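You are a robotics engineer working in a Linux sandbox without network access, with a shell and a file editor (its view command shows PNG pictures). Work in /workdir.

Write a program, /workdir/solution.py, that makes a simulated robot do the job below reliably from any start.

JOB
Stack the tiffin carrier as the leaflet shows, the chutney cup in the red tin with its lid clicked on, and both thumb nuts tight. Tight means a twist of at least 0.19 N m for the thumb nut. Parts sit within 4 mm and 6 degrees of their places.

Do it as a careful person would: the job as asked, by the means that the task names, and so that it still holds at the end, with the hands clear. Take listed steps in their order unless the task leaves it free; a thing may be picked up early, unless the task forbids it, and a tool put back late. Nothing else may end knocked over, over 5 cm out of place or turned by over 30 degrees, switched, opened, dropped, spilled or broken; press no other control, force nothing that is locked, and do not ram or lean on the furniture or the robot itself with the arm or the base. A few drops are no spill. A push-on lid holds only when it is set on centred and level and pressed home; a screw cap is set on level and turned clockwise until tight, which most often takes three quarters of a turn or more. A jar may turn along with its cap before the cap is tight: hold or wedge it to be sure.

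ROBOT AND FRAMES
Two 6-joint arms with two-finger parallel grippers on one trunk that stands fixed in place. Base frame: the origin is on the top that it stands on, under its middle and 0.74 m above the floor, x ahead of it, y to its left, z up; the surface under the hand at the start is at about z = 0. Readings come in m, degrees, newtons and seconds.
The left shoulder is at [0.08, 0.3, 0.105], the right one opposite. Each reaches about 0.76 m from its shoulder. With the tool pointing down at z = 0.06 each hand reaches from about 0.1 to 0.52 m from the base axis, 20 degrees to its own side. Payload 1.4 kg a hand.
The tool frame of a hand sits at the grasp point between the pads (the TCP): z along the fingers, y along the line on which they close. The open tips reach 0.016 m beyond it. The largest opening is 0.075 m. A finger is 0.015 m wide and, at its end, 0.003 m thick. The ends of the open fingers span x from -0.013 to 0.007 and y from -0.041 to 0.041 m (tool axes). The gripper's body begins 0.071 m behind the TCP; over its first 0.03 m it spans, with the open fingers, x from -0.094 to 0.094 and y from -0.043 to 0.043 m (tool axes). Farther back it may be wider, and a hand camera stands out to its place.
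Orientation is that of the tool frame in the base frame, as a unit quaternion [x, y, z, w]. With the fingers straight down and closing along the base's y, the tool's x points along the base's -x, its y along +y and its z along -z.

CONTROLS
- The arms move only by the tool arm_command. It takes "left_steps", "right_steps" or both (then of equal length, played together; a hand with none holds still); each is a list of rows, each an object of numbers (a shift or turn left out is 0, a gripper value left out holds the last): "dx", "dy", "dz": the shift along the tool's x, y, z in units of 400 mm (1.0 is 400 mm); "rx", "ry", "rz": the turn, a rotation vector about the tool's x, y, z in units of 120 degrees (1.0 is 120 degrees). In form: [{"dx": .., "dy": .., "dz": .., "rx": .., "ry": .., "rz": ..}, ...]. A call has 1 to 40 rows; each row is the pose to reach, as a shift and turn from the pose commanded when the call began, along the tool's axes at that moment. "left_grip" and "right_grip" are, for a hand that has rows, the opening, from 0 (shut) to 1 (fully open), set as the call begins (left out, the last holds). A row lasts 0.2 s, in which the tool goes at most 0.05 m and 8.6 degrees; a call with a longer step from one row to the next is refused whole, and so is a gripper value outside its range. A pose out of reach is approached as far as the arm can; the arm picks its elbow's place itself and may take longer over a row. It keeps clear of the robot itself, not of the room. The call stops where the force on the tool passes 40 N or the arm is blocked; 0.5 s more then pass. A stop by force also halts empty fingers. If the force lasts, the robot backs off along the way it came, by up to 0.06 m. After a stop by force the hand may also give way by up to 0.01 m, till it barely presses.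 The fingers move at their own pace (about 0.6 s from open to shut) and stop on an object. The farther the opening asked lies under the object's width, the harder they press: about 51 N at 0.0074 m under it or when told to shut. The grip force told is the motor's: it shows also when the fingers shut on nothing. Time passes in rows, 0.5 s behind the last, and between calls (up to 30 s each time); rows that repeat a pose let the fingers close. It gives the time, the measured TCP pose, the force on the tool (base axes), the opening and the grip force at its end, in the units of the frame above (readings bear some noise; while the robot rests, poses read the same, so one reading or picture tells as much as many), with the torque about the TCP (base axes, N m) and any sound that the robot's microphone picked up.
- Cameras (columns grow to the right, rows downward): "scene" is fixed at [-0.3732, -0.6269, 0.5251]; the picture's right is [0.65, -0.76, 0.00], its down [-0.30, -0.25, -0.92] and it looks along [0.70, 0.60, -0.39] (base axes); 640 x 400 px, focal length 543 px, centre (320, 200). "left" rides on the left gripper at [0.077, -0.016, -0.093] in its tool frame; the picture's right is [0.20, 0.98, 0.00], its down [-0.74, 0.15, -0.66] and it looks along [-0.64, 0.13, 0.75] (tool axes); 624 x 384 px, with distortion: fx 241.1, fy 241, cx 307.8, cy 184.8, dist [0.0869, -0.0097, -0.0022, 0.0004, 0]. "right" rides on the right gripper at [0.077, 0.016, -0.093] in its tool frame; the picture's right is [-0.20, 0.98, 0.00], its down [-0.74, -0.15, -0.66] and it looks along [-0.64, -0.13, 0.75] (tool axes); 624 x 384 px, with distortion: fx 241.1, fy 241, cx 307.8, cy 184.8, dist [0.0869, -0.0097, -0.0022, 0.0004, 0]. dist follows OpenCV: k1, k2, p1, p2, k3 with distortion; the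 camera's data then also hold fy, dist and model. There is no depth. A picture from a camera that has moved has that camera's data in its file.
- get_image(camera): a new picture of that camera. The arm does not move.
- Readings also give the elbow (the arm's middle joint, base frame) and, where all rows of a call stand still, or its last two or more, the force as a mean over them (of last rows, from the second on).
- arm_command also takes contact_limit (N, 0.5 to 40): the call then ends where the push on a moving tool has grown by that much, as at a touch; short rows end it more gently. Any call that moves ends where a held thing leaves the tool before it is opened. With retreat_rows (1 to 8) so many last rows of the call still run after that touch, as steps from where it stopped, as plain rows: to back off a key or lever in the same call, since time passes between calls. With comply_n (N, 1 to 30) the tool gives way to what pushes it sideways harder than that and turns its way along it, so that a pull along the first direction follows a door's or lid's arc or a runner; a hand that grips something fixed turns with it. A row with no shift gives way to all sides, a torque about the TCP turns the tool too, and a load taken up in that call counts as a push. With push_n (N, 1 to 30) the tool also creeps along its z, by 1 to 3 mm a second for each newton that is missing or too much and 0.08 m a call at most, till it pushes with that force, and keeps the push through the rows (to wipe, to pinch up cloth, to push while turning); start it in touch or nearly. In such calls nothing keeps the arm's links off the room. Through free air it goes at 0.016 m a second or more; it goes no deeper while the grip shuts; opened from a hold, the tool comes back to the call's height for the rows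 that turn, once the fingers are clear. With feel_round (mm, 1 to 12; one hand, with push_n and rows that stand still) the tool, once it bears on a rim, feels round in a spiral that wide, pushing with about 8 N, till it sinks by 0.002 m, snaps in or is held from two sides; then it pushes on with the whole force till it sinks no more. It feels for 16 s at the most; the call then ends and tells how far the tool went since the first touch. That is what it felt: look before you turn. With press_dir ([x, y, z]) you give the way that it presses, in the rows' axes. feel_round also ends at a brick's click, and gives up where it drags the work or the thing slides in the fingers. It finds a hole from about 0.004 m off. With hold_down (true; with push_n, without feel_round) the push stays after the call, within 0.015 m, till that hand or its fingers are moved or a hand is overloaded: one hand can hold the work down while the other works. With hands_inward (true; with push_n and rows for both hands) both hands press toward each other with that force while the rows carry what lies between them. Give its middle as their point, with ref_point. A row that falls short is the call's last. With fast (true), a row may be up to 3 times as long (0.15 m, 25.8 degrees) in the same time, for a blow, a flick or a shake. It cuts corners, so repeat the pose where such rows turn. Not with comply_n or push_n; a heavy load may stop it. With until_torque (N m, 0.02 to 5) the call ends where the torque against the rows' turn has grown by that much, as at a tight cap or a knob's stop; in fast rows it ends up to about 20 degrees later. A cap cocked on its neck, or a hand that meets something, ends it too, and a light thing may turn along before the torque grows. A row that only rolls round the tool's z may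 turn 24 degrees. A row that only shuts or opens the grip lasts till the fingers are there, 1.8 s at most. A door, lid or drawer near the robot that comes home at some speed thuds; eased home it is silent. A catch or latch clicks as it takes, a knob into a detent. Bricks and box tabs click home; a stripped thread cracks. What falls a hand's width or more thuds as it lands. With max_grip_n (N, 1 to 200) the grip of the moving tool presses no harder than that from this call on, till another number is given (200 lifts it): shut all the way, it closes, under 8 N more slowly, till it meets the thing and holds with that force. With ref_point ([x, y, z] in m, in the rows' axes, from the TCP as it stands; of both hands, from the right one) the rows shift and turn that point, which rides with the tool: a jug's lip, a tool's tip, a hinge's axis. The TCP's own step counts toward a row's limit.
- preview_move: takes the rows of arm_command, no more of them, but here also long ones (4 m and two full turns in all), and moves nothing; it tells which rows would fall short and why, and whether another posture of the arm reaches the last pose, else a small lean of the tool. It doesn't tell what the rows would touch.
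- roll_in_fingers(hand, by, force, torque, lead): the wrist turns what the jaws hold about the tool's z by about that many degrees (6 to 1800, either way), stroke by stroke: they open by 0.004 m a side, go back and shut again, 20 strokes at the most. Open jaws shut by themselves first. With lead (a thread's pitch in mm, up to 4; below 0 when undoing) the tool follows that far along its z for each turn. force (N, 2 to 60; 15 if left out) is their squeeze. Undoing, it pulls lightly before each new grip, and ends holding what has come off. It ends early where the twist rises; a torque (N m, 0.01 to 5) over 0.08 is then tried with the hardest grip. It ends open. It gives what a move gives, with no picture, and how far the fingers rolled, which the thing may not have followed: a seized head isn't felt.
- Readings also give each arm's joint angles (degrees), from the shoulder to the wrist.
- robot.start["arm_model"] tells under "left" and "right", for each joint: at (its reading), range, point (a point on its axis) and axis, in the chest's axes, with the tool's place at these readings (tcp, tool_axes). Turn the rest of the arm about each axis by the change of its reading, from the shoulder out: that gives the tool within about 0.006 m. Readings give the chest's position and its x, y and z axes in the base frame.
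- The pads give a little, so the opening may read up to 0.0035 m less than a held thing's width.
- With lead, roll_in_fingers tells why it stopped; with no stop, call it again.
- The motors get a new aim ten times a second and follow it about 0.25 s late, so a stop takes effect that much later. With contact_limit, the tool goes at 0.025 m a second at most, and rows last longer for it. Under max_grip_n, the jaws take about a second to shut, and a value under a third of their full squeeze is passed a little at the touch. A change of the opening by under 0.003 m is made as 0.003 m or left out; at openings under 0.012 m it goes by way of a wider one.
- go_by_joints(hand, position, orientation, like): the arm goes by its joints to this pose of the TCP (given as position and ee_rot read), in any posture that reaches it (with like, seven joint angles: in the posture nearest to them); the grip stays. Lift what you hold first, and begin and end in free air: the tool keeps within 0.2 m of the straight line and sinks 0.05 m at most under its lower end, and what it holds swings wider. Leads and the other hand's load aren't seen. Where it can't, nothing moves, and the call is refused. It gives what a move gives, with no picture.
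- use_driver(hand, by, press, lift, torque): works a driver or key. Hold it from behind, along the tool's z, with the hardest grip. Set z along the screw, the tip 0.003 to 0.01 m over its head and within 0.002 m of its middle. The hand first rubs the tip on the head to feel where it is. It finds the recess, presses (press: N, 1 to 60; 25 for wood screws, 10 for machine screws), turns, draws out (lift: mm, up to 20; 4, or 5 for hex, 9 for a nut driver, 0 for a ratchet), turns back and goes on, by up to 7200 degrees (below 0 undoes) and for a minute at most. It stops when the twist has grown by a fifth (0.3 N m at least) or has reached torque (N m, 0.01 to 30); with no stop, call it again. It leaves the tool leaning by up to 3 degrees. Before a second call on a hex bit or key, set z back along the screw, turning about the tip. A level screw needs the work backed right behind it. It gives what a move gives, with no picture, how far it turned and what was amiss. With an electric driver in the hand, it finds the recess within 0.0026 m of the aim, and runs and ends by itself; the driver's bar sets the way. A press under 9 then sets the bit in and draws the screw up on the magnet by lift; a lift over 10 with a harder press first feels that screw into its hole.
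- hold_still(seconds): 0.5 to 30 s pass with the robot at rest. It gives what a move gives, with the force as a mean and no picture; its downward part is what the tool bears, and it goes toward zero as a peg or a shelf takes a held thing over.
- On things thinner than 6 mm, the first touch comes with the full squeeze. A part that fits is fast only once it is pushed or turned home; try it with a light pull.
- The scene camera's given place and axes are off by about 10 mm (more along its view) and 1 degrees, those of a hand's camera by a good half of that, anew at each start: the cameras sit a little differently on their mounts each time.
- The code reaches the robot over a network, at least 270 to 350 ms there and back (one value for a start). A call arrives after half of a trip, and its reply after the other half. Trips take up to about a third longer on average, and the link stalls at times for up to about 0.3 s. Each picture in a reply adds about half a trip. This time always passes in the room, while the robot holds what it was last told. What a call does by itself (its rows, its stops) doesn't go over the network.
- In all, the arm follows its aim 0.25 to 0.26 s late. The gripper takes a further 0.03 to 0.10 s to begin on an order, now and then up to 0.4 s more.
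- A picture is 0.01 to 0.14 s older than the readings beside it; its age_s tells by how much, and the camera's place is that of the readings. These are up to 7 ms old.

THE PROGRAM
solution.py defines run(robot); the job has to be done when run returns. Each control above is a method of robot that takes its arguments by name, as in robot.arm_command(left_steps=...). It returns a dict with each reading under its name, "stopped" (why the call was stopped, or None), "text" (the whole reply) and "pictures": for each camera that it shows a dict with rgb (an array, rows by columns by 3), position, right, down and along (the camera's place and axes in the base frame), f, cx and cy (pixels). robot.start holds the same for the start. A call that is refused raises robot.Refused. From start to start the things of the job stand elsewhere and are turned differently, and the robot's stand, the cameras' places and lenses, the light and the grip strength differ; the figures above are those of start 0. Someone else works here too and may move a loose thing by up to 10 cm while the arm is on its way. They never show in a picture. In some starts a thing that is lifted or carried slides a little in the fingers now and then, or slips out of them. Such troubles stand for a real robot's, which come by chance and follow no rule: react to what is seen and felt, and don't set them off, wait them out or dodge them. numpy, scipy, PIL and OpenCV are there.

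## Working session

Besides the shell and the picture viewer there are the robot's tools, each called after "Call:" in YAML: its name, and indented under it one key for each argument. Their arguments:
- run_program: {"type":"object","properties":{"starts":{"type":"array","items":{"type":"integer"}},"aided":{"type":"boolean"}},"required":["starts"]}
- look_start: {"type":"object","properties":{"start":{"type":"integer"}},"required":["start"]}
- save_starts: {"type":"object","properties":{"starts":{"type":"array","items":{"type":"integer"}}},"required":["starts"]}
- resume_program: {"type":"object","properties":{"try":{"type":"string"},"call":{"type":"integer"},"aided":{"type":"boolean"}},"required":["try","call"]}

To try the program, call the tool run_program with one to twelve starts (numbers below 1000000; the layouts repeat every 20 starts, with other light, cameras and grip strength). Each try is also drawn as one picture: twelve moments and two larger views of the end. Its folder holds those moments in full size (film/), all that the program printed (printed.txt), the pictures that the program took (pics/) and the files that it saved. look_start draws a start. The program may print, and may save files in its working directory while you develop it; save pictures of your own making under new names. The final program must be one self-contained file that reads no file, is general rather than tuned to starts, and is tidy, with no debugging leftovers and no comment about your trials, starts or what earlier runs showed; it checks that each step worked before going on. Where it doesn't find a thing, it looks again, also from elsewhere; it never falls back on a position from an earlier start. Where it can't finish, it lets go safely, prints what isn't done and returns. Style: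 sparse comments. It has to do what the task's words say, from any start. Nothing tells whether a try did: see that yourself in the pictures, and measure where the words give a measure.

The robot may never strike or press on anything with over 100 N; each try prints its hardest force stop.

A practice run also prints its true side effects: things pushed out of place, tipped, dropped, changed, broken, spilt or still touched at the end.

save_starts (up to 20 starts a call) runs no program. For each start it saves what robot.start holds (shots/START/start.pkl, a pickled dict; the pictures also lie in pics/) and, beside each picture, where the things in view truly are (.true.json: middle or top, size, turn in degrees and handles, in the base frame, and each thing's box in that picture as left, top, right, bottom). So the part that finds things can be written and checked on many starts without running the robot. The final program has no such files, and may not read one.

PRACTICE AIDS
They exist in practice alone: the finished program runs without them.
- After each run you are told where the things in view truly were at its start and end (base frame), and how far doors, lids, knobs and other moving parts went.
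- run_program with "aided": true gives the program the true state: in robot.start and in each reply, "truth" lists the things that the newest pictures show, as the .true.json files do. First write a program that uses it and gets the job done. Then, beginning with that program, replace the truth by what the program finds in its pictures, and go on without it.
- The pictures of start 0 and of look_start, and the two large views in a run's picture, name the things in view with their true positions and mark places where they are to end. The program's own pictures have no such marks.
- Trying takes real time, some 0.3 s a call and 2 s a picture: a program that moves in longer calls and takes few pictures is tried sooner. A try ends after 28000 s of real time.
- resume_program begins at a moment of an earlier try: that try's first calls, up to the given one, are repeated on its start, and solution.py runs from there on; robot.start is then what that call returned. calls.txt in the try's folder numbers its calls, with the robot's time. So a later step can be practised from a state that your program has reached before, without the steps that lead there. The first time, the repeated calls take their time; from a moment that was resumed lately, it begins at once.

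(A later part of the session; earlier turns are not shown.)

View /workdir/runs/027_start1014/film.png

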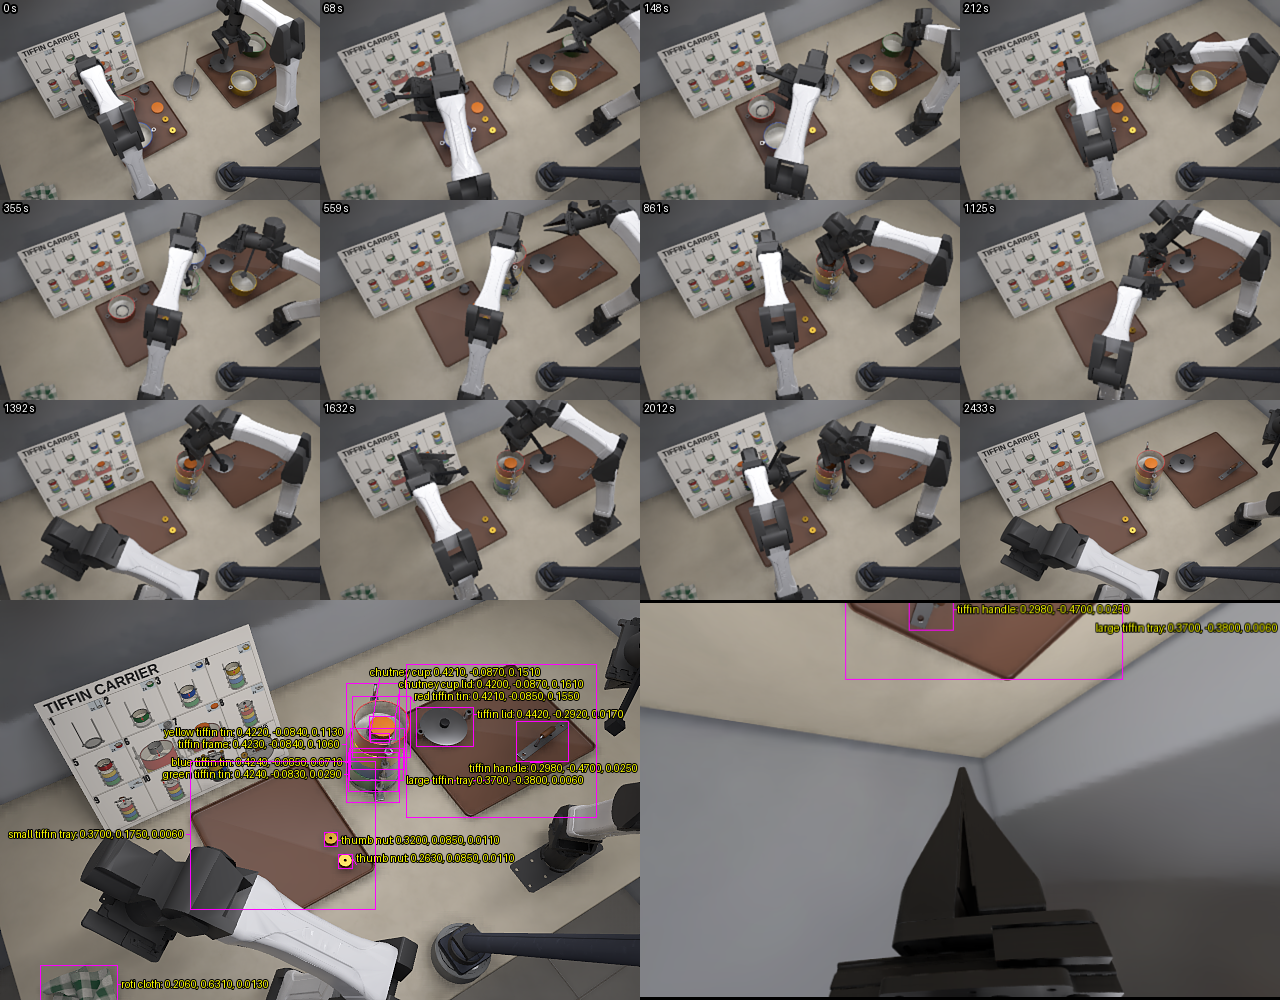

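```bash
cd /workdir; cat tmp/ps.py; ls runs/027_start1014/pics | grep png | awk -F_ '{printf "%s%s ", $1, substr($2,1,1)}' | fold -w 200; echo; awk 'NR>=300 && NR<=520 {printf "%s:%s:%s ", $1,$2,substr($4,1,2)}' runs/027_start1014/calls.txt | fold -w 200
```

```text
# ps.py folder "ids" [scale] [cols]
import sys,glob,cv2,numpy as np
folder,ids=sys.argv[1],eval('['+sys.argv[2]+']');sc=float(sys.argv[3]) if len(sys.argv)>3 else 1;cols=int(sys.argv[4]) if len(sys.argv)>4 else 2
ims=[]
for i in ids:
    f=glob.glob(f'runs/{folder}/pics/{i:03d}_*.png')[0];im=cv2.imread(f);im=(255*(im/255)**.75).astype(np.uint8);im=cv2.resize(im,None,fx=sc,fy=sc,interpolation=cv2.INTER_AREA if sc<1 else cv2.INTER_CUBIC)
    cv2.putText(im,f.split('/')[-1],(4,14),0,.5,(0,255,255),1,cv2.LINE_AA);ims.append(im)
while len(ims)%cols:ims.append(0*ims[0])
cv2.imwrite('tmp/a.png',np.vstack([np.hstack(ims[i:i+cols]) for i in range(0,len(ims),cols)]))
000l 000r 000s 005l 008r 011l 013r 017l 021r 024l 026r 031l 036r 042l 046r 050r 053r 055r 060r 064r 065l 069r 070l 073r 074l 076r 077l 080r 081l 083r 084l 087r 088l 091r 092l 096r 098r 1001l 1002r 100
4l 1005r 1007l 1008r 1010l 1011r 1013l 1014r 1016l 1017r 1019l 101r 1020r 1022l 1023r 1026l 1028r 1034r 1036r 103l 1040r 1043r 1045r 1051r 1053r 1055r 105l 1061r 1063l 1066l 1070r 1072r 1076r 1079r 10
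80l 1083r 1084l 1086r 1087l 1089r 1090l 1092r 1093l 1095r 1096l 1099r 1101l 1105r 1107r 1111r 1113r 1115r 1121r 1123r 1125r 1131r 1133l 116l 118l 121l 123l 127l 133l 134r 136l 137r 139l 140r 143l 144r
 147l 148r 150l 151r 155l 156r 158l 159r 161l 162r 165l 166r 169l 170r 173l 175l 178l 180r 182r 186r 194r 195l 198r 199l 201r 202l 204r 205l 208r 209l 211r 212l 215r 216l 219r 222l 224l 226l 230l 235l
 236r 239l 240r 242l 243r 245l 246r 249l 250r 252l 253r 255l 256r 258l 259r 262l 263r 267l 269r 273r 275r 286l 290l 293l 299r 301r 305r 308r 309l 312r 314l 316r 317l 319r 320l 322r 323l 325r 326l 328r
 329l 331r 332l 334r 335l 338r 341l 344l 346l 349r 351r 356r 360r 361l 364r 365l 367r 368l 370r 371l 373r 374l 376r 377l 381r 382l 384r 385l 387r 388l 390r 391l 394r 396l 399r 401r 406r 408r 410r 416r
 418r 420r 426r 428l 430r 433r 437r 440r 441l 444r 445l 447r 448l 450r 451l 453r 454l 457r 459l 462r 465r 469r 471r 473r 479r 481r 483r 489r 492l 494r 496r 500r 503r 504l 507r 508l 510r 511l 513r 514l
 516r 517l 520r 521l 523r 524l 526r 527l 529r 530l 532r 533l 535r 536l 538r 539l 542r 544l 547r 549r 554r 556r 558r 564r 566r 568r 574r 576l 579l 582l 584l 589l 592l 593r 596l 597r 599l 600r 602l 603r
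 605l 606r 608l 609r 611l 612r 615l 616r 618l 619r 621l 622r 624l 625r 627l 628r 631l 633r 635r 641r 643r 647r 650r 652r 658r 660r 662r 668r 670l 673l 676l 678l 680l 686l 689l 690r 693l 694r 696l 697r
 699l 700r 702l 703r 705l 706r 708l 709r 711l 712r 714l 715r 717l 718r 721l 724r 730r 732r 736r 738r 740r 746r 748r 750r 756r 758l 762l 765l 767l 769l 771l 775l 779l 780r 783l 784r 786l 787r 790l 791r
 794l 795r 797l 798r 800l 801r 804l 806r 811r 813r 817r 819r 821r 827r 829r 831r 838r 840l 842l 844r 846r 850r 853r 854l 857r 858l 860r 861l 863r 864l 866r 867l 869r 870l 873r 875l 878r 880r 884r 887r
 889r 895r 897r 899r 905r 907l 910r 912r 914r 916r 920r 923r 924l 927r 928l 930r 931l 933r 934l 936r 937l 940r 941l 943r 944l 947r 949l 952r 954r 958r 960r 962r 968r 970r 972r 978r 980l 984l 986l 988l
 994l 997l 998r 
300:783.9:ge 301:789.2:ar 302:789.6:ge 303:797.8:ar 304:802.6:ar 305:803.0:ge 306:808.5:ar 307:809.0:ge 308:811.7:ar 309:814.1:ar 310:817.1:ar 311:817.4:ge 312:823.4:ar 313:828.6:ar 314:831.3:ar 315:8
31.7:ge 316:832.6:ge 317:835.5:ar 318:839.0:ar 319:839.3:ge 320:840.2:ge 321:844.6:ar 322:844.9:ge 323:845.9:ge 324:848.4:ar 325:848.8:ge 326:849.8:ge 327:853.5:ar 328:853.8:ge 329:854.8:ge 330:858.1:
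ar 331:858.4:ge 332:859.3:ge 333:861.4:ar 334:865.5:ar 335:865.9:ge 336:866.9:ge 337:869.4:ar 338:869.8:ge 339:870.8:ge 340:874.6:ar 341:875.0:ge 342:875.9:ge 343:878.2:ar 344:878.6:ge 345:879.5:ge 34
6:881.5:ar 347:883.4:ar 348:883.7:ge 349:886.4:ar 350:886.8:ge 351:889.8:ar 352:895.4:ar 353:895.8:ge 354:900.0:ar 355:900.4:ge 356:903.3:ar 357:907.1:ar 358:909.0:ar 359:909.4:ge 360:913.4:ar 361:913
.8:ge 362:918.0:ar 363:918.4:ge 364:921.2:ar 365:924.3:ar 366:925.5:go 367:926.5:go 368:928.2:ar 369:928.6:ge 370:932.7:ar 371:933.1:ge 372:937.3:ar 373:937.7:ge 374:940.6:ar 375:943.4:ar 376:944.4:go
 377:945.5:go 378:947.2:ar 379:947.6:ge 380:950.4:ar 381:950.8:ge 382:953.6:ar 383:954.0:ge 384:959.8:ar 385:960.1:ge 386:963.1:ar 387:965.2:ar 388:967.6:ar 389:968.0:ge 390:970.6:ar 391:972.3:ar 392:
972.7:ge 393:973.8:ge 394:976.9:ar 395:980.4:ar 396:980.8:ge 397:981.7:ge 398:984.2:ar 399:984.5:ge 400:985.5:ge 401:989.3:ar 402:989.8:ge 403:990.8:ge 404:993.0:ar 405:993.4:ge 406:994.4:ge 407:996.3
:ar 408:998.1:ar 409:998.5:ge 410:1001.3:ar 411:1001.7:ge 412:1004.8:ar 413:1010.2:ar 414:1010.6:ge 415:1014.9:ar 416:1015.2:ge 417:1018.1:ar 418:1021.9:ar 419:1023.6:ar 420:1024.0:ge 421:1028.0:ar 42
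2:1028.4:ge 423:1032.7:ar 424:1033.1:ge 425:1035.9:ar 426:1039.2:ar 427:1040.2:go 428:1041.3:go 429:1043.2:ar 430:1043.7:ge 431:1047.7:ar 432:1048.1:ge 433:1052.3:ar 434:1052.6:ge 435:1055.4:ar 436:10
58.1:ar 437:1059.2:go 438:1060.3:go 439:1062.3:ar 440:1062.6:ge 441:1065.5:ar 442:1065.9:ge 443:1069.2:ar 444:1069.5:ge 445:1075.0:ar 446:1075.5:ge 447:1078.3:ar 448:1080.6:ar 449:1083.1:ar 450:1083.5
:ge 451:1088.1:ar 452:1093.0:ar 453:1093.4:ge 454:1094.5:ge 455:1097.7:ar 456:1101.2:ar 457:1101.5:ge 458:1102.5:ge 459:1106.8:ar 460:1107.2:ge 461:1108.2:ge 462:1113.1:ar 463:1113.4:ge 464:1114.4:ge 
465:1118.7:ar 466:1119.1:ge 467:1120.2:ge 468:1124.6:ar 469:1125.0:ge 470:1125.9:ge 471:1130.2:ar 472:1130.5:ge 473:1131.5:ge 474:1135.9:ar 475:1136.3:ge 476:1137.2:ge 477:1141.5:ar 478:1141.9:ge 479:
1142.9:ge 480:1146.8:ar 481:1147.2:ge 482:1148.1:ge 483:1151.3:ar 484:1151.6:ge 485:1152.7:ge 486:1155.1:ar 487:1155.5:ge 488:1156.4:ge 489:1158.3:ar 490:1160.2:ar 491:1160.7:ge 492:1163.4:ar 493:1163
.8:ge 494:1167.7:ar 495:1173.2:ar 496:1173.5:ge 497:1177.8:ar 498:1178.2:ge 499:1181.1:ar 500:1185.0:ar 501:1186.7:ar 502:1187.1:ge 503:1191.2:ar 504:1191.5:ge 505:1195.8:ar 506:1196.2:ge 507:1199.0:a
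r 508:1202.2:ar 509:1203.3:go 510:1204.5:go 511:1206.4:ar 512:1206.8:ge 513:1210.9:ar 514:1211.4:ge 515:1215.7:ar 516:1216.1:ge 517:1218.9:ar 518:1221.7:ar 519:1222.8:go 520:1223.9:go 
```

```bash
cd /workdir; cat src/dev.py; cat src/things.py
```

```text
import pickle, traceback, sys, time
np.set_printoptions(precision=1,suppress=True,linewidth=220)
class Logger:
    def __init__(s,robot):
        s._r=robot;s.start=robot.start;s.Refused=robot.Refused;s.log=[('start',{},robot.start,None)];s.note=None;s.truth=[];s.time=0
    def __getattr__(s,n):
        f=getattr(s._r,n)
        def call(**k):
            if s.time>CAP:raise Cap
            r=f(**k)
            r2=dict(r);s.time=r.get('time_s',s.time)
            if r.get('truth'):s.truth=r['truth']
            for l in r['text'].split('\n'):
                if 'sound' in l or 'heard' in l or 'click' in l or 'thud' in l: say('TEXT',l)
            if r.get('pictures'):
                r2['pictures']={c:dict(p,rgb=cv2.imencode('.png',p['rgb'])[1]) for c,p in r['pictures'].items()}
            s.log.append((n,k,r2,s.note));s.note=None
            return r
        return call
    def save(s):
        pickle.dump(s.log,open('log.pkl','wb'));pickle.dump(DOTS,open('dots.pkl','wb'));pickle.dump(FITS,open('fits.pkl','wb'));open('trace.txt','w').write('\n'.join(TRACE))
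TN={'tiffin frame':'frame','tiffin handle':'handle','chutney cup lid':'cup lid'}
TRACE=[];DOTS={};FITS=[]
def say(*a):
    TRACE.append(f'{len(LG.log)-1:4d} {LG.time:6.1f} '+' '.join(map(str,a)))
def tru(thing):
    c=[t for t in LG.truth if TN.get(t['name'],t['name'].replace('tiffin tin','tin'))==thing.name or(t['name']=='thumb nut' and 'nut' in thing.name)]
    if not c:return None
    t=min(c,key=lambda t:norm(thing.pose()[:3,3]-t['centre']))
    return [round(1000*x) for x in (*t['centre'][:2],*t['foot_top_z'])]+[round(t['yaw']),t['tilt']]
def six(T):return untwist(T)*np.r_[[1000]*3,[57.3]*3]
def est(t):T=t.pose();return np.r_[T[:3,3]*1000,yaw_of(T),tilt_of(T)]
def debug(kind,*a):
    if kind in('track','fingers'):
        p,t,m=a[:3]
        if m.amount>8:
            DOTS.setdefault(len(LG.log)-1,[]).append((t.name if t else 'fingers',p.project(apply(m.pose(),m.points)).astype(np.float16),m.quality,m.amount,m.surprise))
            FITS.append(dict(call=len(LG.log)-1,side=p.side,name=t.name if t else 'fingers',start=m.start,cov=inv(m.prior),C=m.pose(),q=m.quality,n=m.amount,colour=m.colour,camera=getattr(p,'camera',None),openings={k:h.opening for k,h in JOB.scene.hands.items()},others=[(next((x.name for x in JOB.scene.things if x.shape is sh),None) or next(k for k in SIDES if p.shapes[k] is sh),D) for sh,D in m.others]))
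            if m.quality<.45 or m.surprise>30:say('  miss',p.side,t.name if t else 'fingers',f'n={m.amount:.0f} q={m.quality:.2f} s={m.surprise:.0f}')
    elif kind=='find':
        if a[1].tumbled:m=a[2];say('  cand',a[0].side,np.round(a[3][:3,3]*1000),f'tilt {tilt_of(a[3]):.0f} n {m.amount:.0f} q {m.quality:.2f} con {m.contrast:.2f} col {m.colour:.2f} s {m.surprise:.1f} ev {a[4]:.2f}')
    elif kind=='step':snapshot(a[0].replace('setting the ','').replace(' in place',''))
    elif kind=='play':
        arm,q,slack=a;e=arm.q-q;say('  play',arm.side[0],np.round(q),'err',np.array2string(e,precision=2),'s',slack.astype(int),'mm',(forward(arm.side,arm.q)-forward(arm.side,q))[:3,3]*1000,'bias',np.array2string(arm.bias,precision=2))
    elif kind=='vantage':say('vantage',a[0].side,f'doubt {a[2]:.2f}',a[3].astype(int),a[4]*1000)
    elif kind in('grasp','gripped','lifted'):
        arm,t,g=a;say(kind,arm.side,t.name,'off',six(inv(g)@inv(t.pose())@arm.pose()),f'lean {180-tilt_of(g):.0f} open {arm.hand.opening*1000:.1f}',est(t),tru(t))
    elif kind=='inspect':
        arm,s=a;C,G=s.thing.seen_from(s.base);sd=np.sqrt(np.diag(G@s.thing.tracker.cov@G.T))*np.r_[[1000]*3,[57.3]*3]
        say('inspect',s.thing.name,'rel',six(inv(s.place(0))@s.thing.pose()),'sd',sd,'keys',np.ravel(s.offsets())*1000,'| est',est(s.thing),tru(s.thing),'| base',est(s.base),tru(s.base))
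    elif kind=='wound':
        sc=JOB.scene;say('wound',*[f"{w.arm.side[0]} h {w.height()*1000:.1f} {tru(w.step.thing)} {wrench(w.arm)}" for w in a[0]],'| frame',est(sc.frame),tru(sc.frame))
    elif kind=='twisted':
        w,h=a[:2];say('note twisted',f"{w.arm.side[0]} by {a[2]:.0f} at {w.heading():.0f} tw {w.twist():.2f} sur {a[3]:.2f} h {w.height()*1000:.1f} {wrench(w.arm)} | helper {wrench(h.arm)}")
    elif kind=='probe':truths(a[0])
    else:say(kind,*a)
def wrench(arm):
    r=[x[2] for x in LG.log[-6:] if arm.side+'_torque' in x[2]];r=next((x for x in r[-2:] if x.get('stopped')),r[-1])
    return f"F{np.array(r[arm.side+'_contact_force'])} Tz {r[arm.side+'_torque'][2]:.2f} o {r[arm.side+'_opening']*1000:.1f} g {r[arm.side+'_grip_force']:.0f}"
CAP=2300
def truths(winders):
    LG.get_image(camera='left');say('note truth',*[tru(w.step.thing) for w in winders],tru(JOB.scene.frame))
class Cap(BaseException):pass
def run(robot):
    global LG
    LG=Logger(robot)
    try: main(LG)
    except Cap:print('dev time cap')
    except Exception: traceback.print_exc(file=sys.stdout,limit=-4);say(traceback.format_exc())
    finally: LG.save()
def snapshot(tag):
    sc=JOB.scene;N=sc.tracker.nodes
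    d=dict(cov=sc.tracker.cov,limits=sc.limits,homes=sc.homes,nodes=[{k:(('node',N.index(v)) if isinstance(v,Node) else v) for k,v in vars(n).items() if k in('parent','local','q','first','errors','known','tumbled','misses','votes')} for n in N],
        hands={s:dict(mount=h.mount,opening=h.opening,finger_fits=h.finger_fits) for s,h in sc.hands.items()},arms=[dict(aim=a.aim,bias=a.bias,perch=a.perch) for a in JOB.arms],lens={s:vars(h.lens) for s,h in sc.hands.items()})
    pickle.dump(d,open(f'snap_{len(LG.log)-1+OFFSET}.pkl','wb'));say('SNAP',tag,len(LG.log)-1+OFFSET)
OFFSET=0
def resume(robot,folder,call):
    global JOB,OFFSET
    OFFSET=call;d=pickle.load(open(f'/workdir/runs/{folder}/snap_{call}.pkl','rb'))
    first=folder
    st=pickle.load(open('/workdir/shots/%d/start.pkl'%(int(folder.split('start')[1])%20),'rb'));robot.start=st
    JOB=Job(robot);sc=JOB.scene;N=sc.tracker.nodes;sc.tracker.cov=d['cov'];sc.limits=d['limits'];sc.homes={k:v if isinstance(v,tuple) else (np.array(k),v) for k,v in d.get('homes',{}).items()}
    for n,v in zip(N,d['nodes']):
        for k,x in v.items():setattr(n,{'found':'known'}.get(k,k),N[x[1]] if isinstance(x,tuple) and x and x[0]=='node' else x)
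        if isinstance(n,Linkage):n.correct(0)
    for s,h in sc.hands.items():vars(h).update(d['hands'][s]);vars(h.lens).update(d['lens'][s])
    for a,v in zip(JOB.arms,d['arms']):vars(a).update(v)
    return JOB
def main(robot):
    global JOB
    JOB=Job(robot);JOB.run()


# ---------------------------------------------------------------- the parts

ROD, ROD_TOP = 0.066, 0.213
EARS = (shift(-ROD, 0, 0), shift(ROD, 0, 0))
TRAY, RIM = 0.004, 0.012
TIN_RADIUS, TIN_HEIGHT, TIN_PITCH, TIN_FLOOR, TIN_EYE = 0.0539, 0.048, 0.042, 0.0095, 0.0344
CUP_RADIUS, CUP_HEIGHT = 0.022, 0.024
CAP_RADIUS, CAP_HEIGHT = 0.0252, 0.010
NUT_RADIUS, NUT_HEIGHT, NUT_START, NUT_SEAT, THREAD_PITCH = 0.0127, 0.0143, 0.209, 0.2025, 0.001

# hue from, hue to, least and greatest saturation
COLOURS = {"green": (68, 175, 0.15, 1), "blue": (190, 275, 0.15, 1), "yellow": (28, 68, 0.4, 1),
           "red": (-30, 20, 0.35, 1), "orange": (14, 48, 0.5, 1), "brass": (26, 64, 0.42, 1),
           "steel": (-180, 360, 0, 0.33)}


def tin_shape(colour):
    shape = Shape()
    shape.tube(0.0545, 0.0527, 0.0065, TIN_HEIGHT)
    shape.tube(0.0527, 0, 0.0065, TIN_FLOOR, flank=0)
    shape.tube(0.0495, 0, 0, 0.0065, flank=0)
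    shape.ring(0.0527, TIN_HEIGHT)
    shape.ring(0.055, TIN_HEIGHT)
    shape.ring(0.0526, 0.0464, weight=0.3)
    shape.ring(0.0544, 0.0065, weight=0.4)
    shape.ring(0.0495, 0, weight=0.3)
    shape.ring(0.0526, TIN_FLOOR, weight=0.2)
    for ear in EARS:
        shape.tube(0.0083, 0.0047, TIN_EYE, 0.0403, ear)
        for radius, z in ((0.0083, 0.0403), (0.0047, 0.0403), (0.0083, TIN_EYE), (0.0055, TIN_EYE)):
            shape.ring(radius, z, ear)
    if colour == "red":
        shape.tube(0.0273, 0.0231, 0.001, 0.0146, flank=0)
        shape.ring(0.0273, 0.0146, weight=0.6)
        shape.ring(0.0231, 0.0146, weight=0.6)
    shape.colour, shape.spots = colour, circles((TIN_RADIUS, TIN_HEIGHT), (0.0545, 0.038), (0.0545, 0.028))
    shape.tinted = True
    return shape


def frame_shape():
    shape = Shape()
    shape.tube(0.0575, 0.055, 0, 0.0083)
    shape.ring(0.0572, 0.0083)
    shape.ring(0.0572, 0, weight=0.5)
    for ear, s in zip(EARS, (-1, 1)):
        shape.tube(0.0029, 0, 0.004, ROD_TOP, ear)
        shape.ring(0.0024, ROD_TOP, ear)
        tab = ((0.059, -0.0114), (0.0777, -0.0114), (0.0777, 0.0114), (0.059, 0.0114))
        shape.path([(s * x, y, 0.004) for x, y in tab])
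    shape.colour, shape.spots = "steel", circles((0.02, 0.004), (0.04, 0.004))
    return shape


def lid_shape():
    shape = Shape()
    shape.tube(0.0553, 0, 0.005, 0.0086, flank=0)
    shape.ring(0.0553, 0.0086)
    shape.tube(0.0105, 0, 0.0086, 0.0234)
    shape.ring(0.0105, 0.0234)
    shape.ring(0.0105, 0.0086)
    for ear in EARS:
        shape.tube(0.0084, 0.0042, 0.006, 0.0251, ear, 0.5)
        shape.ring(0.0084, 0.0251, ear)
        shape.ring(0.0042, 0.0251, ear)
        shape.ring(0.0084, 0.006, ear, 0.3)
    shape.colour, shape.spots = "steel", circles((0.025, 0.009), (0.045, 0.009))
    return shape


def handle_shape():
    shape = Shape()
    shape.block((-0.078, -0.0108, 0), (0.078, 0.0108, 0.004))
    corners = np.array([(1, 1), (1, -1), (-1, -1), (-1, 1), (1, 1)]) * (0.078, 0.0108)
    for z in (0.0002, 0.0038):
        shape.path([(x, y, z) for x, y in corners])
    for x, y in corners[1:]:
        shape.path([(x, y, 0), (x, y, 0.004)])
    grip = shift(0, 0, 0.034) @ turn("y", 90)
    shape.tube(0.0067, 0, -0.0188, 0.0188, grip)
    for ear, s in zip(EARS, (-1, 1)):
        shape.ring(0.0042, 0.004, ear)
        shape.ring(0.0042, 0, ear)
        shape.ring(0.0067, s * 0.0188, grip)
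        shape.tube(0.002, 0, 0.004, 0.03, shift(s * 0.0265, 0, 0))
    shape.colour = "steel"
    shape.spots = np.array([(x, y, 0.004) for x in np.linspace(-0.055, 0.055, 12) for y in (-0.005, 0.005)])
    shape.low_spots = shape.spots * (1, 0.0108 / 0.005, 0.5)
    return shape


def cup_shape():
    shape = Shape()
    shape.tube(0.0218, 0.021, 0, CUP_HEIGHT)
    shape.ring(0.0218, CUP_HEIGHT)
    shape.tube(0.021, 0, 0, 0.001, flank=0)
    shape.ring(0.0217, 0, weight=0.4)
    shape.ring(0.0208, 0.001, weight=0.3)
    shape.colour, shape.spots = "steel", circles((0.006, CUP_HEIGHT), (0.015, CUP_HEIGHT))
    shape.low_spots = circles((CUP_RADIUS, CUP_HEIGHT / 2), (0.012, 0))
    return shape


def cap_shape():
    shape = Shape()
    shape.tube(CAP_RADIUS, 0.0222, 0, CAP_HEIGHT)
    shape.tube(0.023, 0, 0.0065, CAP_HEIGHT, flank=0)
    shape.ring(CAP_RADIUS, CAP_HEIGHT)
    shape.ring(CAP_RADIUS, 0)
    shape.ring(0.0222, 0)
    shape.ring(0.0222, 0.0065, weight=0.5)
    shape.colour, shape.spots = "orange", circles((0.008, CAP_HEIGHT), (0.02, CAP_HEIGHT))
    shape.low_spots = circles((0.008, 0.0065), (0.024, 0), (CAP_RADIUS, CAP_HEIGHT / 2))
    return shape


def nut_shape():
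    shape = Shape()
    shape.tube(NUT_RADIUS, 0, 0.0044, NUT_HEIGHT)
    shape.ring(NUT_RADIUS, NUT_HEIGHT)
    shape.ring(NUT_RADIUS, 0.0044, weight=0.7)
    shape.ring(0.003, NUT_HEIGHT)
    shape.tube(0.0078, 0, 0, 0.0044, flank=0)
    shape.ring(0.0078, 0)
    shape.ring(0.004, 0, weight=0.6)
    shape.colour, shape.spots = "brass", circles((0.008, NUT_HEIGHT))
    shape.low_spots = circles((NUT_RADIUS, 0.009), (0.01, 0.004))
    return shape


def hand_shape(side, opening):
    shape = Shape()
    for s in (-1, 1):
        def finger(*corners):
            return [(x / 1000, s * (y / 1000 + opening / 2), z / 1000) for x, y, z in corners]

        knuckle = [(6.5, 0, -15), (6.5, 6.2, -15), (-29, 0, -15), (-29, 6.2, -15)]
        shape.hull(finger((6.5, 0, 15), (6.5, 1.5, 15), (-7, 0, 11), (-7, 1.5, 11), *knuckle))
        shape.hull(finger((6.5, 3, -66), (6.5, 23.5, -52), (6.5, 23.5, -66), (-75, 3, -66), (-75, 23.5, -66), *knuckle))
        if s == -SIGN[side]:
            shape.path(finger((5.9, 1, 16), (6.4, 6.2, -15), (6.4, 23.2, -55.8), (6.4, 23.3, -63.4), (5.2, 3.7, -62.4)))
            inner = (-49.7, 1.3, -39)
        else:
            shape.path(finger((5.9, 1, 16), (6.4, 6.2, -15), (5.9, 21.8, -50.6), (4.6, 23.3, -66)))
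            inner = (-51.3, 2.2, -36.9)
        if opening > 0.06:
            shape.path(finger((3.3, -0.5, 13), (-6.8, -1.05, 9.9), inner))
    shape.block((-0.094, -0.05, -0.1), (0.0065, 0.05, -0.064))
    shape.tube(0.03, 0, -0.24, -0.1, shift(-0.044, 0, 0), flank=0)
    shape.hides_itself = False
    return shape
```

```bash
cd /workdir; python tmp/ps.py 027_start1014 "341,346,349,351,356,360,361,390,391,396,399,401,406,408,410,416,418,420,426,428" 0.62 4; for r in 025_start7 025_start2 025_start4 025_start10; do grep -E -B3 -A4 "pressed" runs/$r/trace.txt | grep -v play | cut -c1-250; done | head -60
```

```text
 346  870.6 TEXT heard: snap
 347  870.6 pressed 30 snap
 351  875.7 inspect cup lid rel [-0.6 -0.3 16.9  0.5 -0.8  0.2] sd [0.9 0.4 0.7 0.9 0.9 0. ] keys [ 0.7 16.9] | est [ 332.  -127.1  156.2   14.8    0.7] [329, -127, 156, 166, -75, 0] | base [ 332.2 -126.6  139.3   74.6    0.9] [329, -127, 139, 163, 4
 351  875.7 vantage left doubt 0.53 [1 1 1 1] [-49.2 162.2 166.8]
 312  796.9 TEXT heard: snap
 313  796.9 pressed 30 snap
 317  802.0 inspect cup lid rel [ 1.2  0.1 16.8 -0.9  0.1 -0.6] sd [0.3 0.4 0.3 0.7 0.7 0. ] keys [ 1.2 16.8] | est [410.1  20.3 156.3  91.7   0.2] [408, 21, 156, 166, 0, 0] | base [410.1  19.2 139.5 -12.7   0.7] [408, 21, 139, 163, -77, 0]
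 317  802.0 SNAP tiffin lid 317
 365  879.3 TEXT heard: snap
 366  879.3 pressed 30 snap
 370  884.0 inspect cup lid rel [ 0.5  0.3 17.1 -0.5 -0.7 -0.1] sd [0.9 0.4 0.7 0.9 0.8 0. ] keys [ 0.6 17.1] | est [265.9 -72.8 156.5  42.2   0.4] [263, -69, 156, 166, 119, 0] | base [265.4 -73.3 139.4 -32.6   0.8] [263, -69, 139, 163, -122, 0]
 370  884.0 vantage left doubt 0.56 [1 1 1 1] [-101.4  162.5  232.1]
 330  832.2 TEXT heard: snap
 331  832.2 pressed 30 snap
 335  837.5 inspect cup lid rel [ 0.4 -1.4 17.4 -0.2 -0.9  0.8] sd [0.4 0.4 0.4 0.8 0.7 0. ] keys [ 1.4 17.4] | est [400.6 -33.  156.2  32.4   0.3] [400, -32, 156, 166, -58, 0] | base [399.2 -32.2 138.8 -20.9   1.3] [400, -32, 139, 163, -112, 0]
 335  837.5 SNAP tiffin lid 335
```

View /workdir/tmp/a.png

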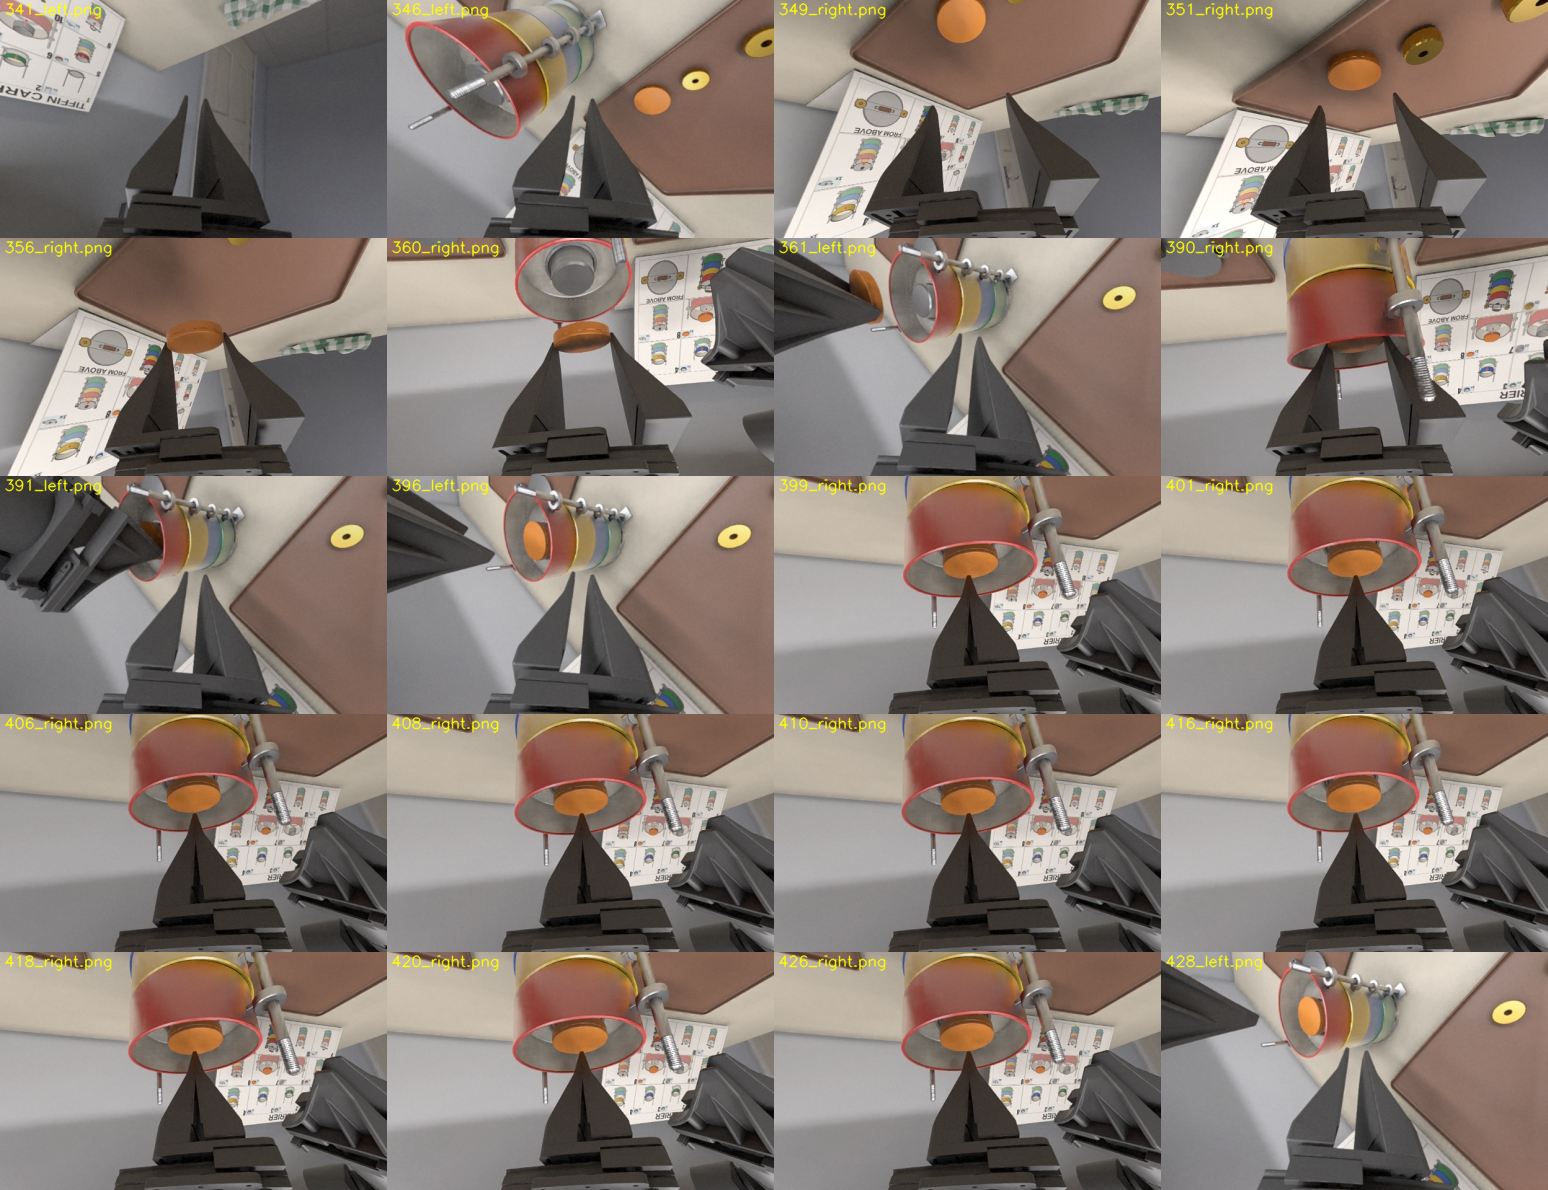

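```bash
cd /workdir; for r in 025_start7 025_start2 025_start4 025_start10; do grep -E "inspect cup lid|pressed|short" runs/$r/trace.txt | grep -B3 -A1 pressed | sed 's/sd .*| est/| est/' | cut -c1-250; done | head -60; grep -h "pressed" runs/0*/trace.txt | awk '{print $4,$5}' | sort | uniq -c; grep -l "pressed 42" runs/0*/trace.txt; tail -3 runs/027_start1014/calls.txt; grep -c go_by runs/027_start1014/calls.txt;  grep go_by runs/027_start1014/calls.txt | head -12; cat runs/027_start1014/pics/406_right.json
```

```text
 329  823.3 inspect cup lid rel [ 0.8 -0.1 18.   0.9 -0.8 -0. ] | est [ 332.8 -126.1  157.1   15.1    0.9] [330, -126, 157, 168, -75, 1] | base [ 331.7 -126.3  139.1   75.2    0.9] [330, -126, 139, 163, 48, 0]
 332  826.7 inspect cup lid rel [-1.  -0.3 18.2 -0.4 -0.8  0.1] | est [ 331.7 -126.6  157.4   15.2    0.3] [329, -127, 157, 169, -75, 2] | base [ 332.3 -126.1  139.1   75.1    0.9] [329, -126, 139, 163, 47, 0]
 337  834.2 inspect cup lid rel [-0.9 -0.5 17.9  0.7 -0.2  0.2] | est [ 331.7 -126.9  157.2   15.4    1. ] [329, -127, 158, 168, -75, 0] | base [ 332.2 -126.2  139.2   75.2    0.9] [329, -126, 139, 163, 47, 0]
 347  870.6 pressed 30 snap
 351  875.7 inspect cup lid rel [-0.6 -0.3 16.9  0.5 -0.8  0.2] | est [ 332.  -127.1  156.2   14.8    0.7] [329, -127, 156, 166, -75, 0] | base [ 332.2 -126.6  139.3   74.6    0.9] [329, -127, 139, 163, 47, 0]
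 298  764.3 inspect cup lid rel [ 1.4 -0.5 18.2  0.4  0.2  0.3] | est [411.3  20.8 157.6  92.6   1.3] [408, 21, 157, 169, 2, 1] | base [410.6  19.5 139.5 -12.7   0.9] [408, 20, 139, 163, -77, 0]
 301  767.8 inspect cup lid rel [ 1.2 -1.3 18.3 -0.2  0.2 -0.1] | est [411.2  19.9 157.8  92.4   0.7] [409, 21, 158, 168, 2, 0] | base [409.7  18.7 139.5 -12.4   0.9] [408, 20, 139, 163, -77, 0]
 306  775.8 inspect cup lid rel [ 0.9 -0.3 17.8 -1.4 -0.1 -0.6] | est [410.7  20.2 157.3  91.8   0.6] [408, 21, 158, 168, 0, 0] | base [410.2  19.2 139.5 -12.6   0.9] [408, 21, 139, 163, -77, 0]
 313  796.9 pressed 30 snap
 317  802.0 inspect cup lid rel [ 1.2  0.1 16.8 -0.9  0.1 -0.6] | est [410.1  20.3 156.3  91.7   0.2] [408, 21, 156, 166, 0, 0] | base [410.1  19.2 139.5 -12.7   0.7] [408, 21, 139, 163, -77, 0]
 348  832.0 inspect cup lid rel [ 0.1 -0.7 18.7 -2.   0.4  0. ] | est [265.5 -73.  157.9  41.9   1.4] [264, -70, 157, 169, 119, 1] | base [264.7 -72.4 139.2 -33.1   1. ] [264, -69, 139, 163, -123, 0]
 351  835.6 inspect cup lid rel [ 0.4  0.3 18.3 -0.7  0.1 -0.1] | est [265.1 -71.8 157.5  41.9   0.6] [264, -69, 157, 168, 119, 0] | base [264.7 -72.2 139.2 -33.    1. ] [264, -69, 139, 163, -122, 0]
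 356  843.6 inspect cup lid rel [ 0.4  0.2 18.6 -0.6  0.4 -0.2] | est [265.2 -71.9 157.8  42.    0.9] [264, -69, 158, 168, 119, 0] | base [264.8 -72.2 139.2 -32.9   1. ] [264, -69, 139, 163, -122, 0]
 366  879.3 pressed 30 snap
 370  884.0 inspect cup lid rel [ 0.5  0.3 17.1 -0.5 -0.7 -0.1] | est [265.9 -72.8 156.5  42.2   0.4] [263, -69, 156, 166, 119, 0] | base [265.4 -73.3 139.4 -32.6   0.8] [263, -69, 139, 163, -122, 0]
 316  798.4 inspect cup lid rel [ 1.4  0.1 18.8 -1.5 -0.  -0.3] | est [401.  -31.1 157.5  31.5   1.9] [400, -31, 157, 169, -59, 1] | base [399.4 -32.1 138.7 -20.7   1.6] [400, -32, 139, 163, -113, 0]
 319  802.3 inspect cup lid rel [ 2.2 -0.4 18.7 -1.2  0.2  0.8] | est [401.1 -32.2 157.3  32.1   2. ] [401, -32, 157, 168, -58, 1] | base [398.5 -33.2 138.7 -21.1   1.6] [400, -32, 139, 164, -113, 1]
 324  810.6 inspect cup lid rel [ 0.3 -1.2 18.5 -0.7 -1.8  0.8] | est [400.6 -33.4 157.2  32.4   0.4] [400, -32, 158, 168, -58, 0] | base [399.1 -32.7 138.7 -20.9   1.6] [400, -32, 139, 163, -113, 0]
 331  832.2 pressed 30 snap
 335  837.5 inspect cup lid rel [ 0.4 -1.4 17.4 -0.2 -0.9  0.8] | est [400.6 -33.  156.2  32.4   0.3] [400, -32, 156, 166, -58, 0] | base [399.2 -32.2 138.8 -20.9   1.3] [400, -32, 139, 163, -112, 0]
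      2 15 time_s:
      2 25 time_s:
     16 30 snap
      2 36 time_s:
1070 2422.7 s arm_command
1071 2425.5 s arm_command
1072 2432.4 s arm_command
44
87 246.8 s go_by_joints
88 248.0 s go_by_joints
241 629.8 s go_by_joints
242 630.9 s go_by_joints
366 925.5 s go_by_joints
367 926.5 s go_by_joints
376 944.4 s go_by_joints
377 945.5 s go_by_joints
427 1040.2 s go_by_joints
428 1041.3 s go_by_joints
437 1059.2 s go_by_joints
438 1060.3 s go_by_joints
{"position": [0.3145, -0.1269, 0.2372], "right": [-0.4163, 0.9078, 0.0521], "down": [0.2604, 0.0641, 0.9634], "along": [0.8712, 0.4147, -0.2631], "f": 241.1, "cx": 307.8, "cy": 184.8, "fy": 241.0, "dist": [0.0869, -0.0097, -0.0022, 0.0004, 0], "model": "radial", "age_s": 0.037}
```

```bash
cd /workdir; python tmp/ps.py 027_start1014 "396,428,437,441,445,459,492,504,576,593" 0.9 3; 
```

```text
(no output)
```

View /workdir/tmp/a.png

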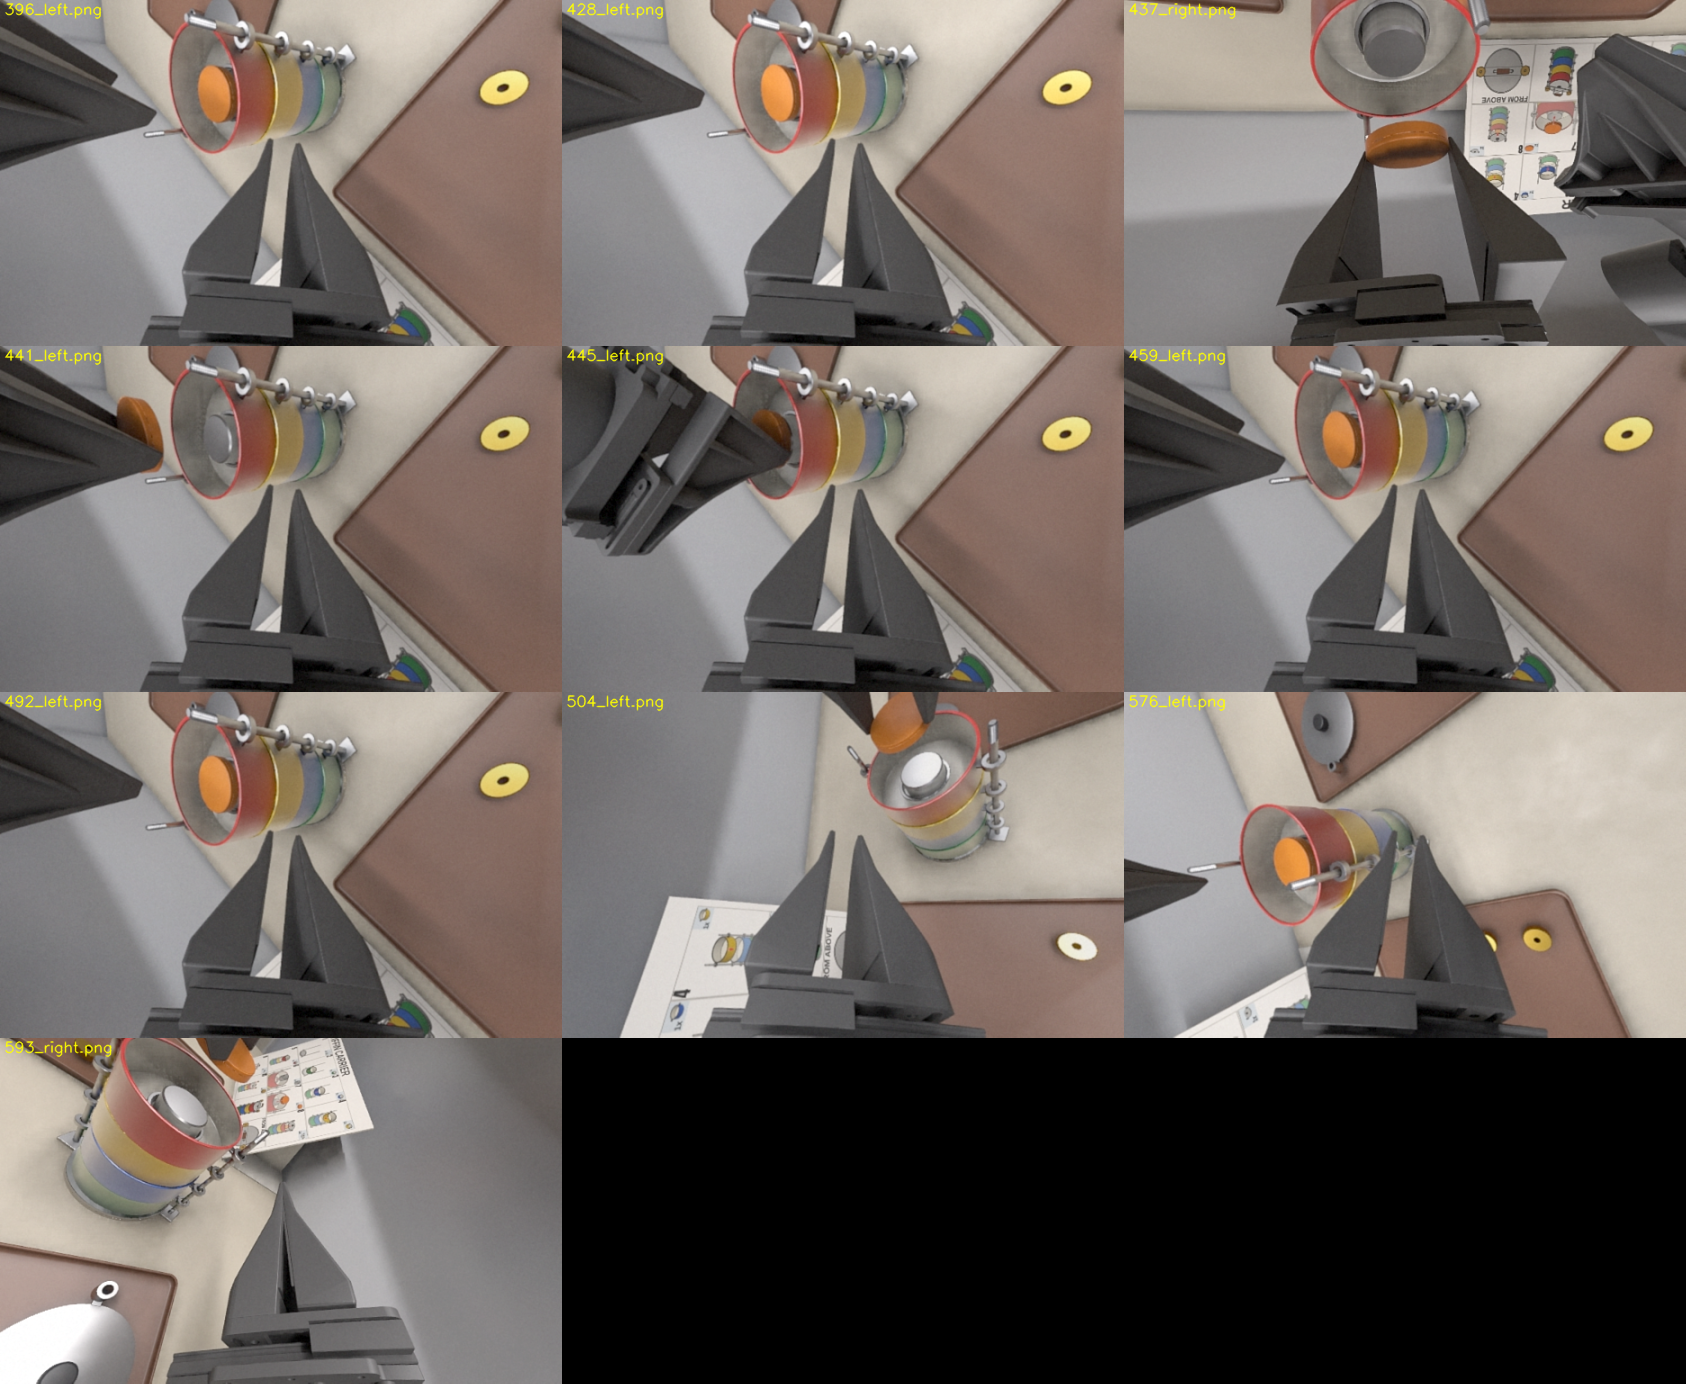

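```bash
cd /workdir; python tmp/ps.py 027_start1014 "262,263,267,269,273,275,286,290,293,299,301,305,308,309,312,314,316,317,335,338" 0.65 4; 
```

```text
(no output)
```

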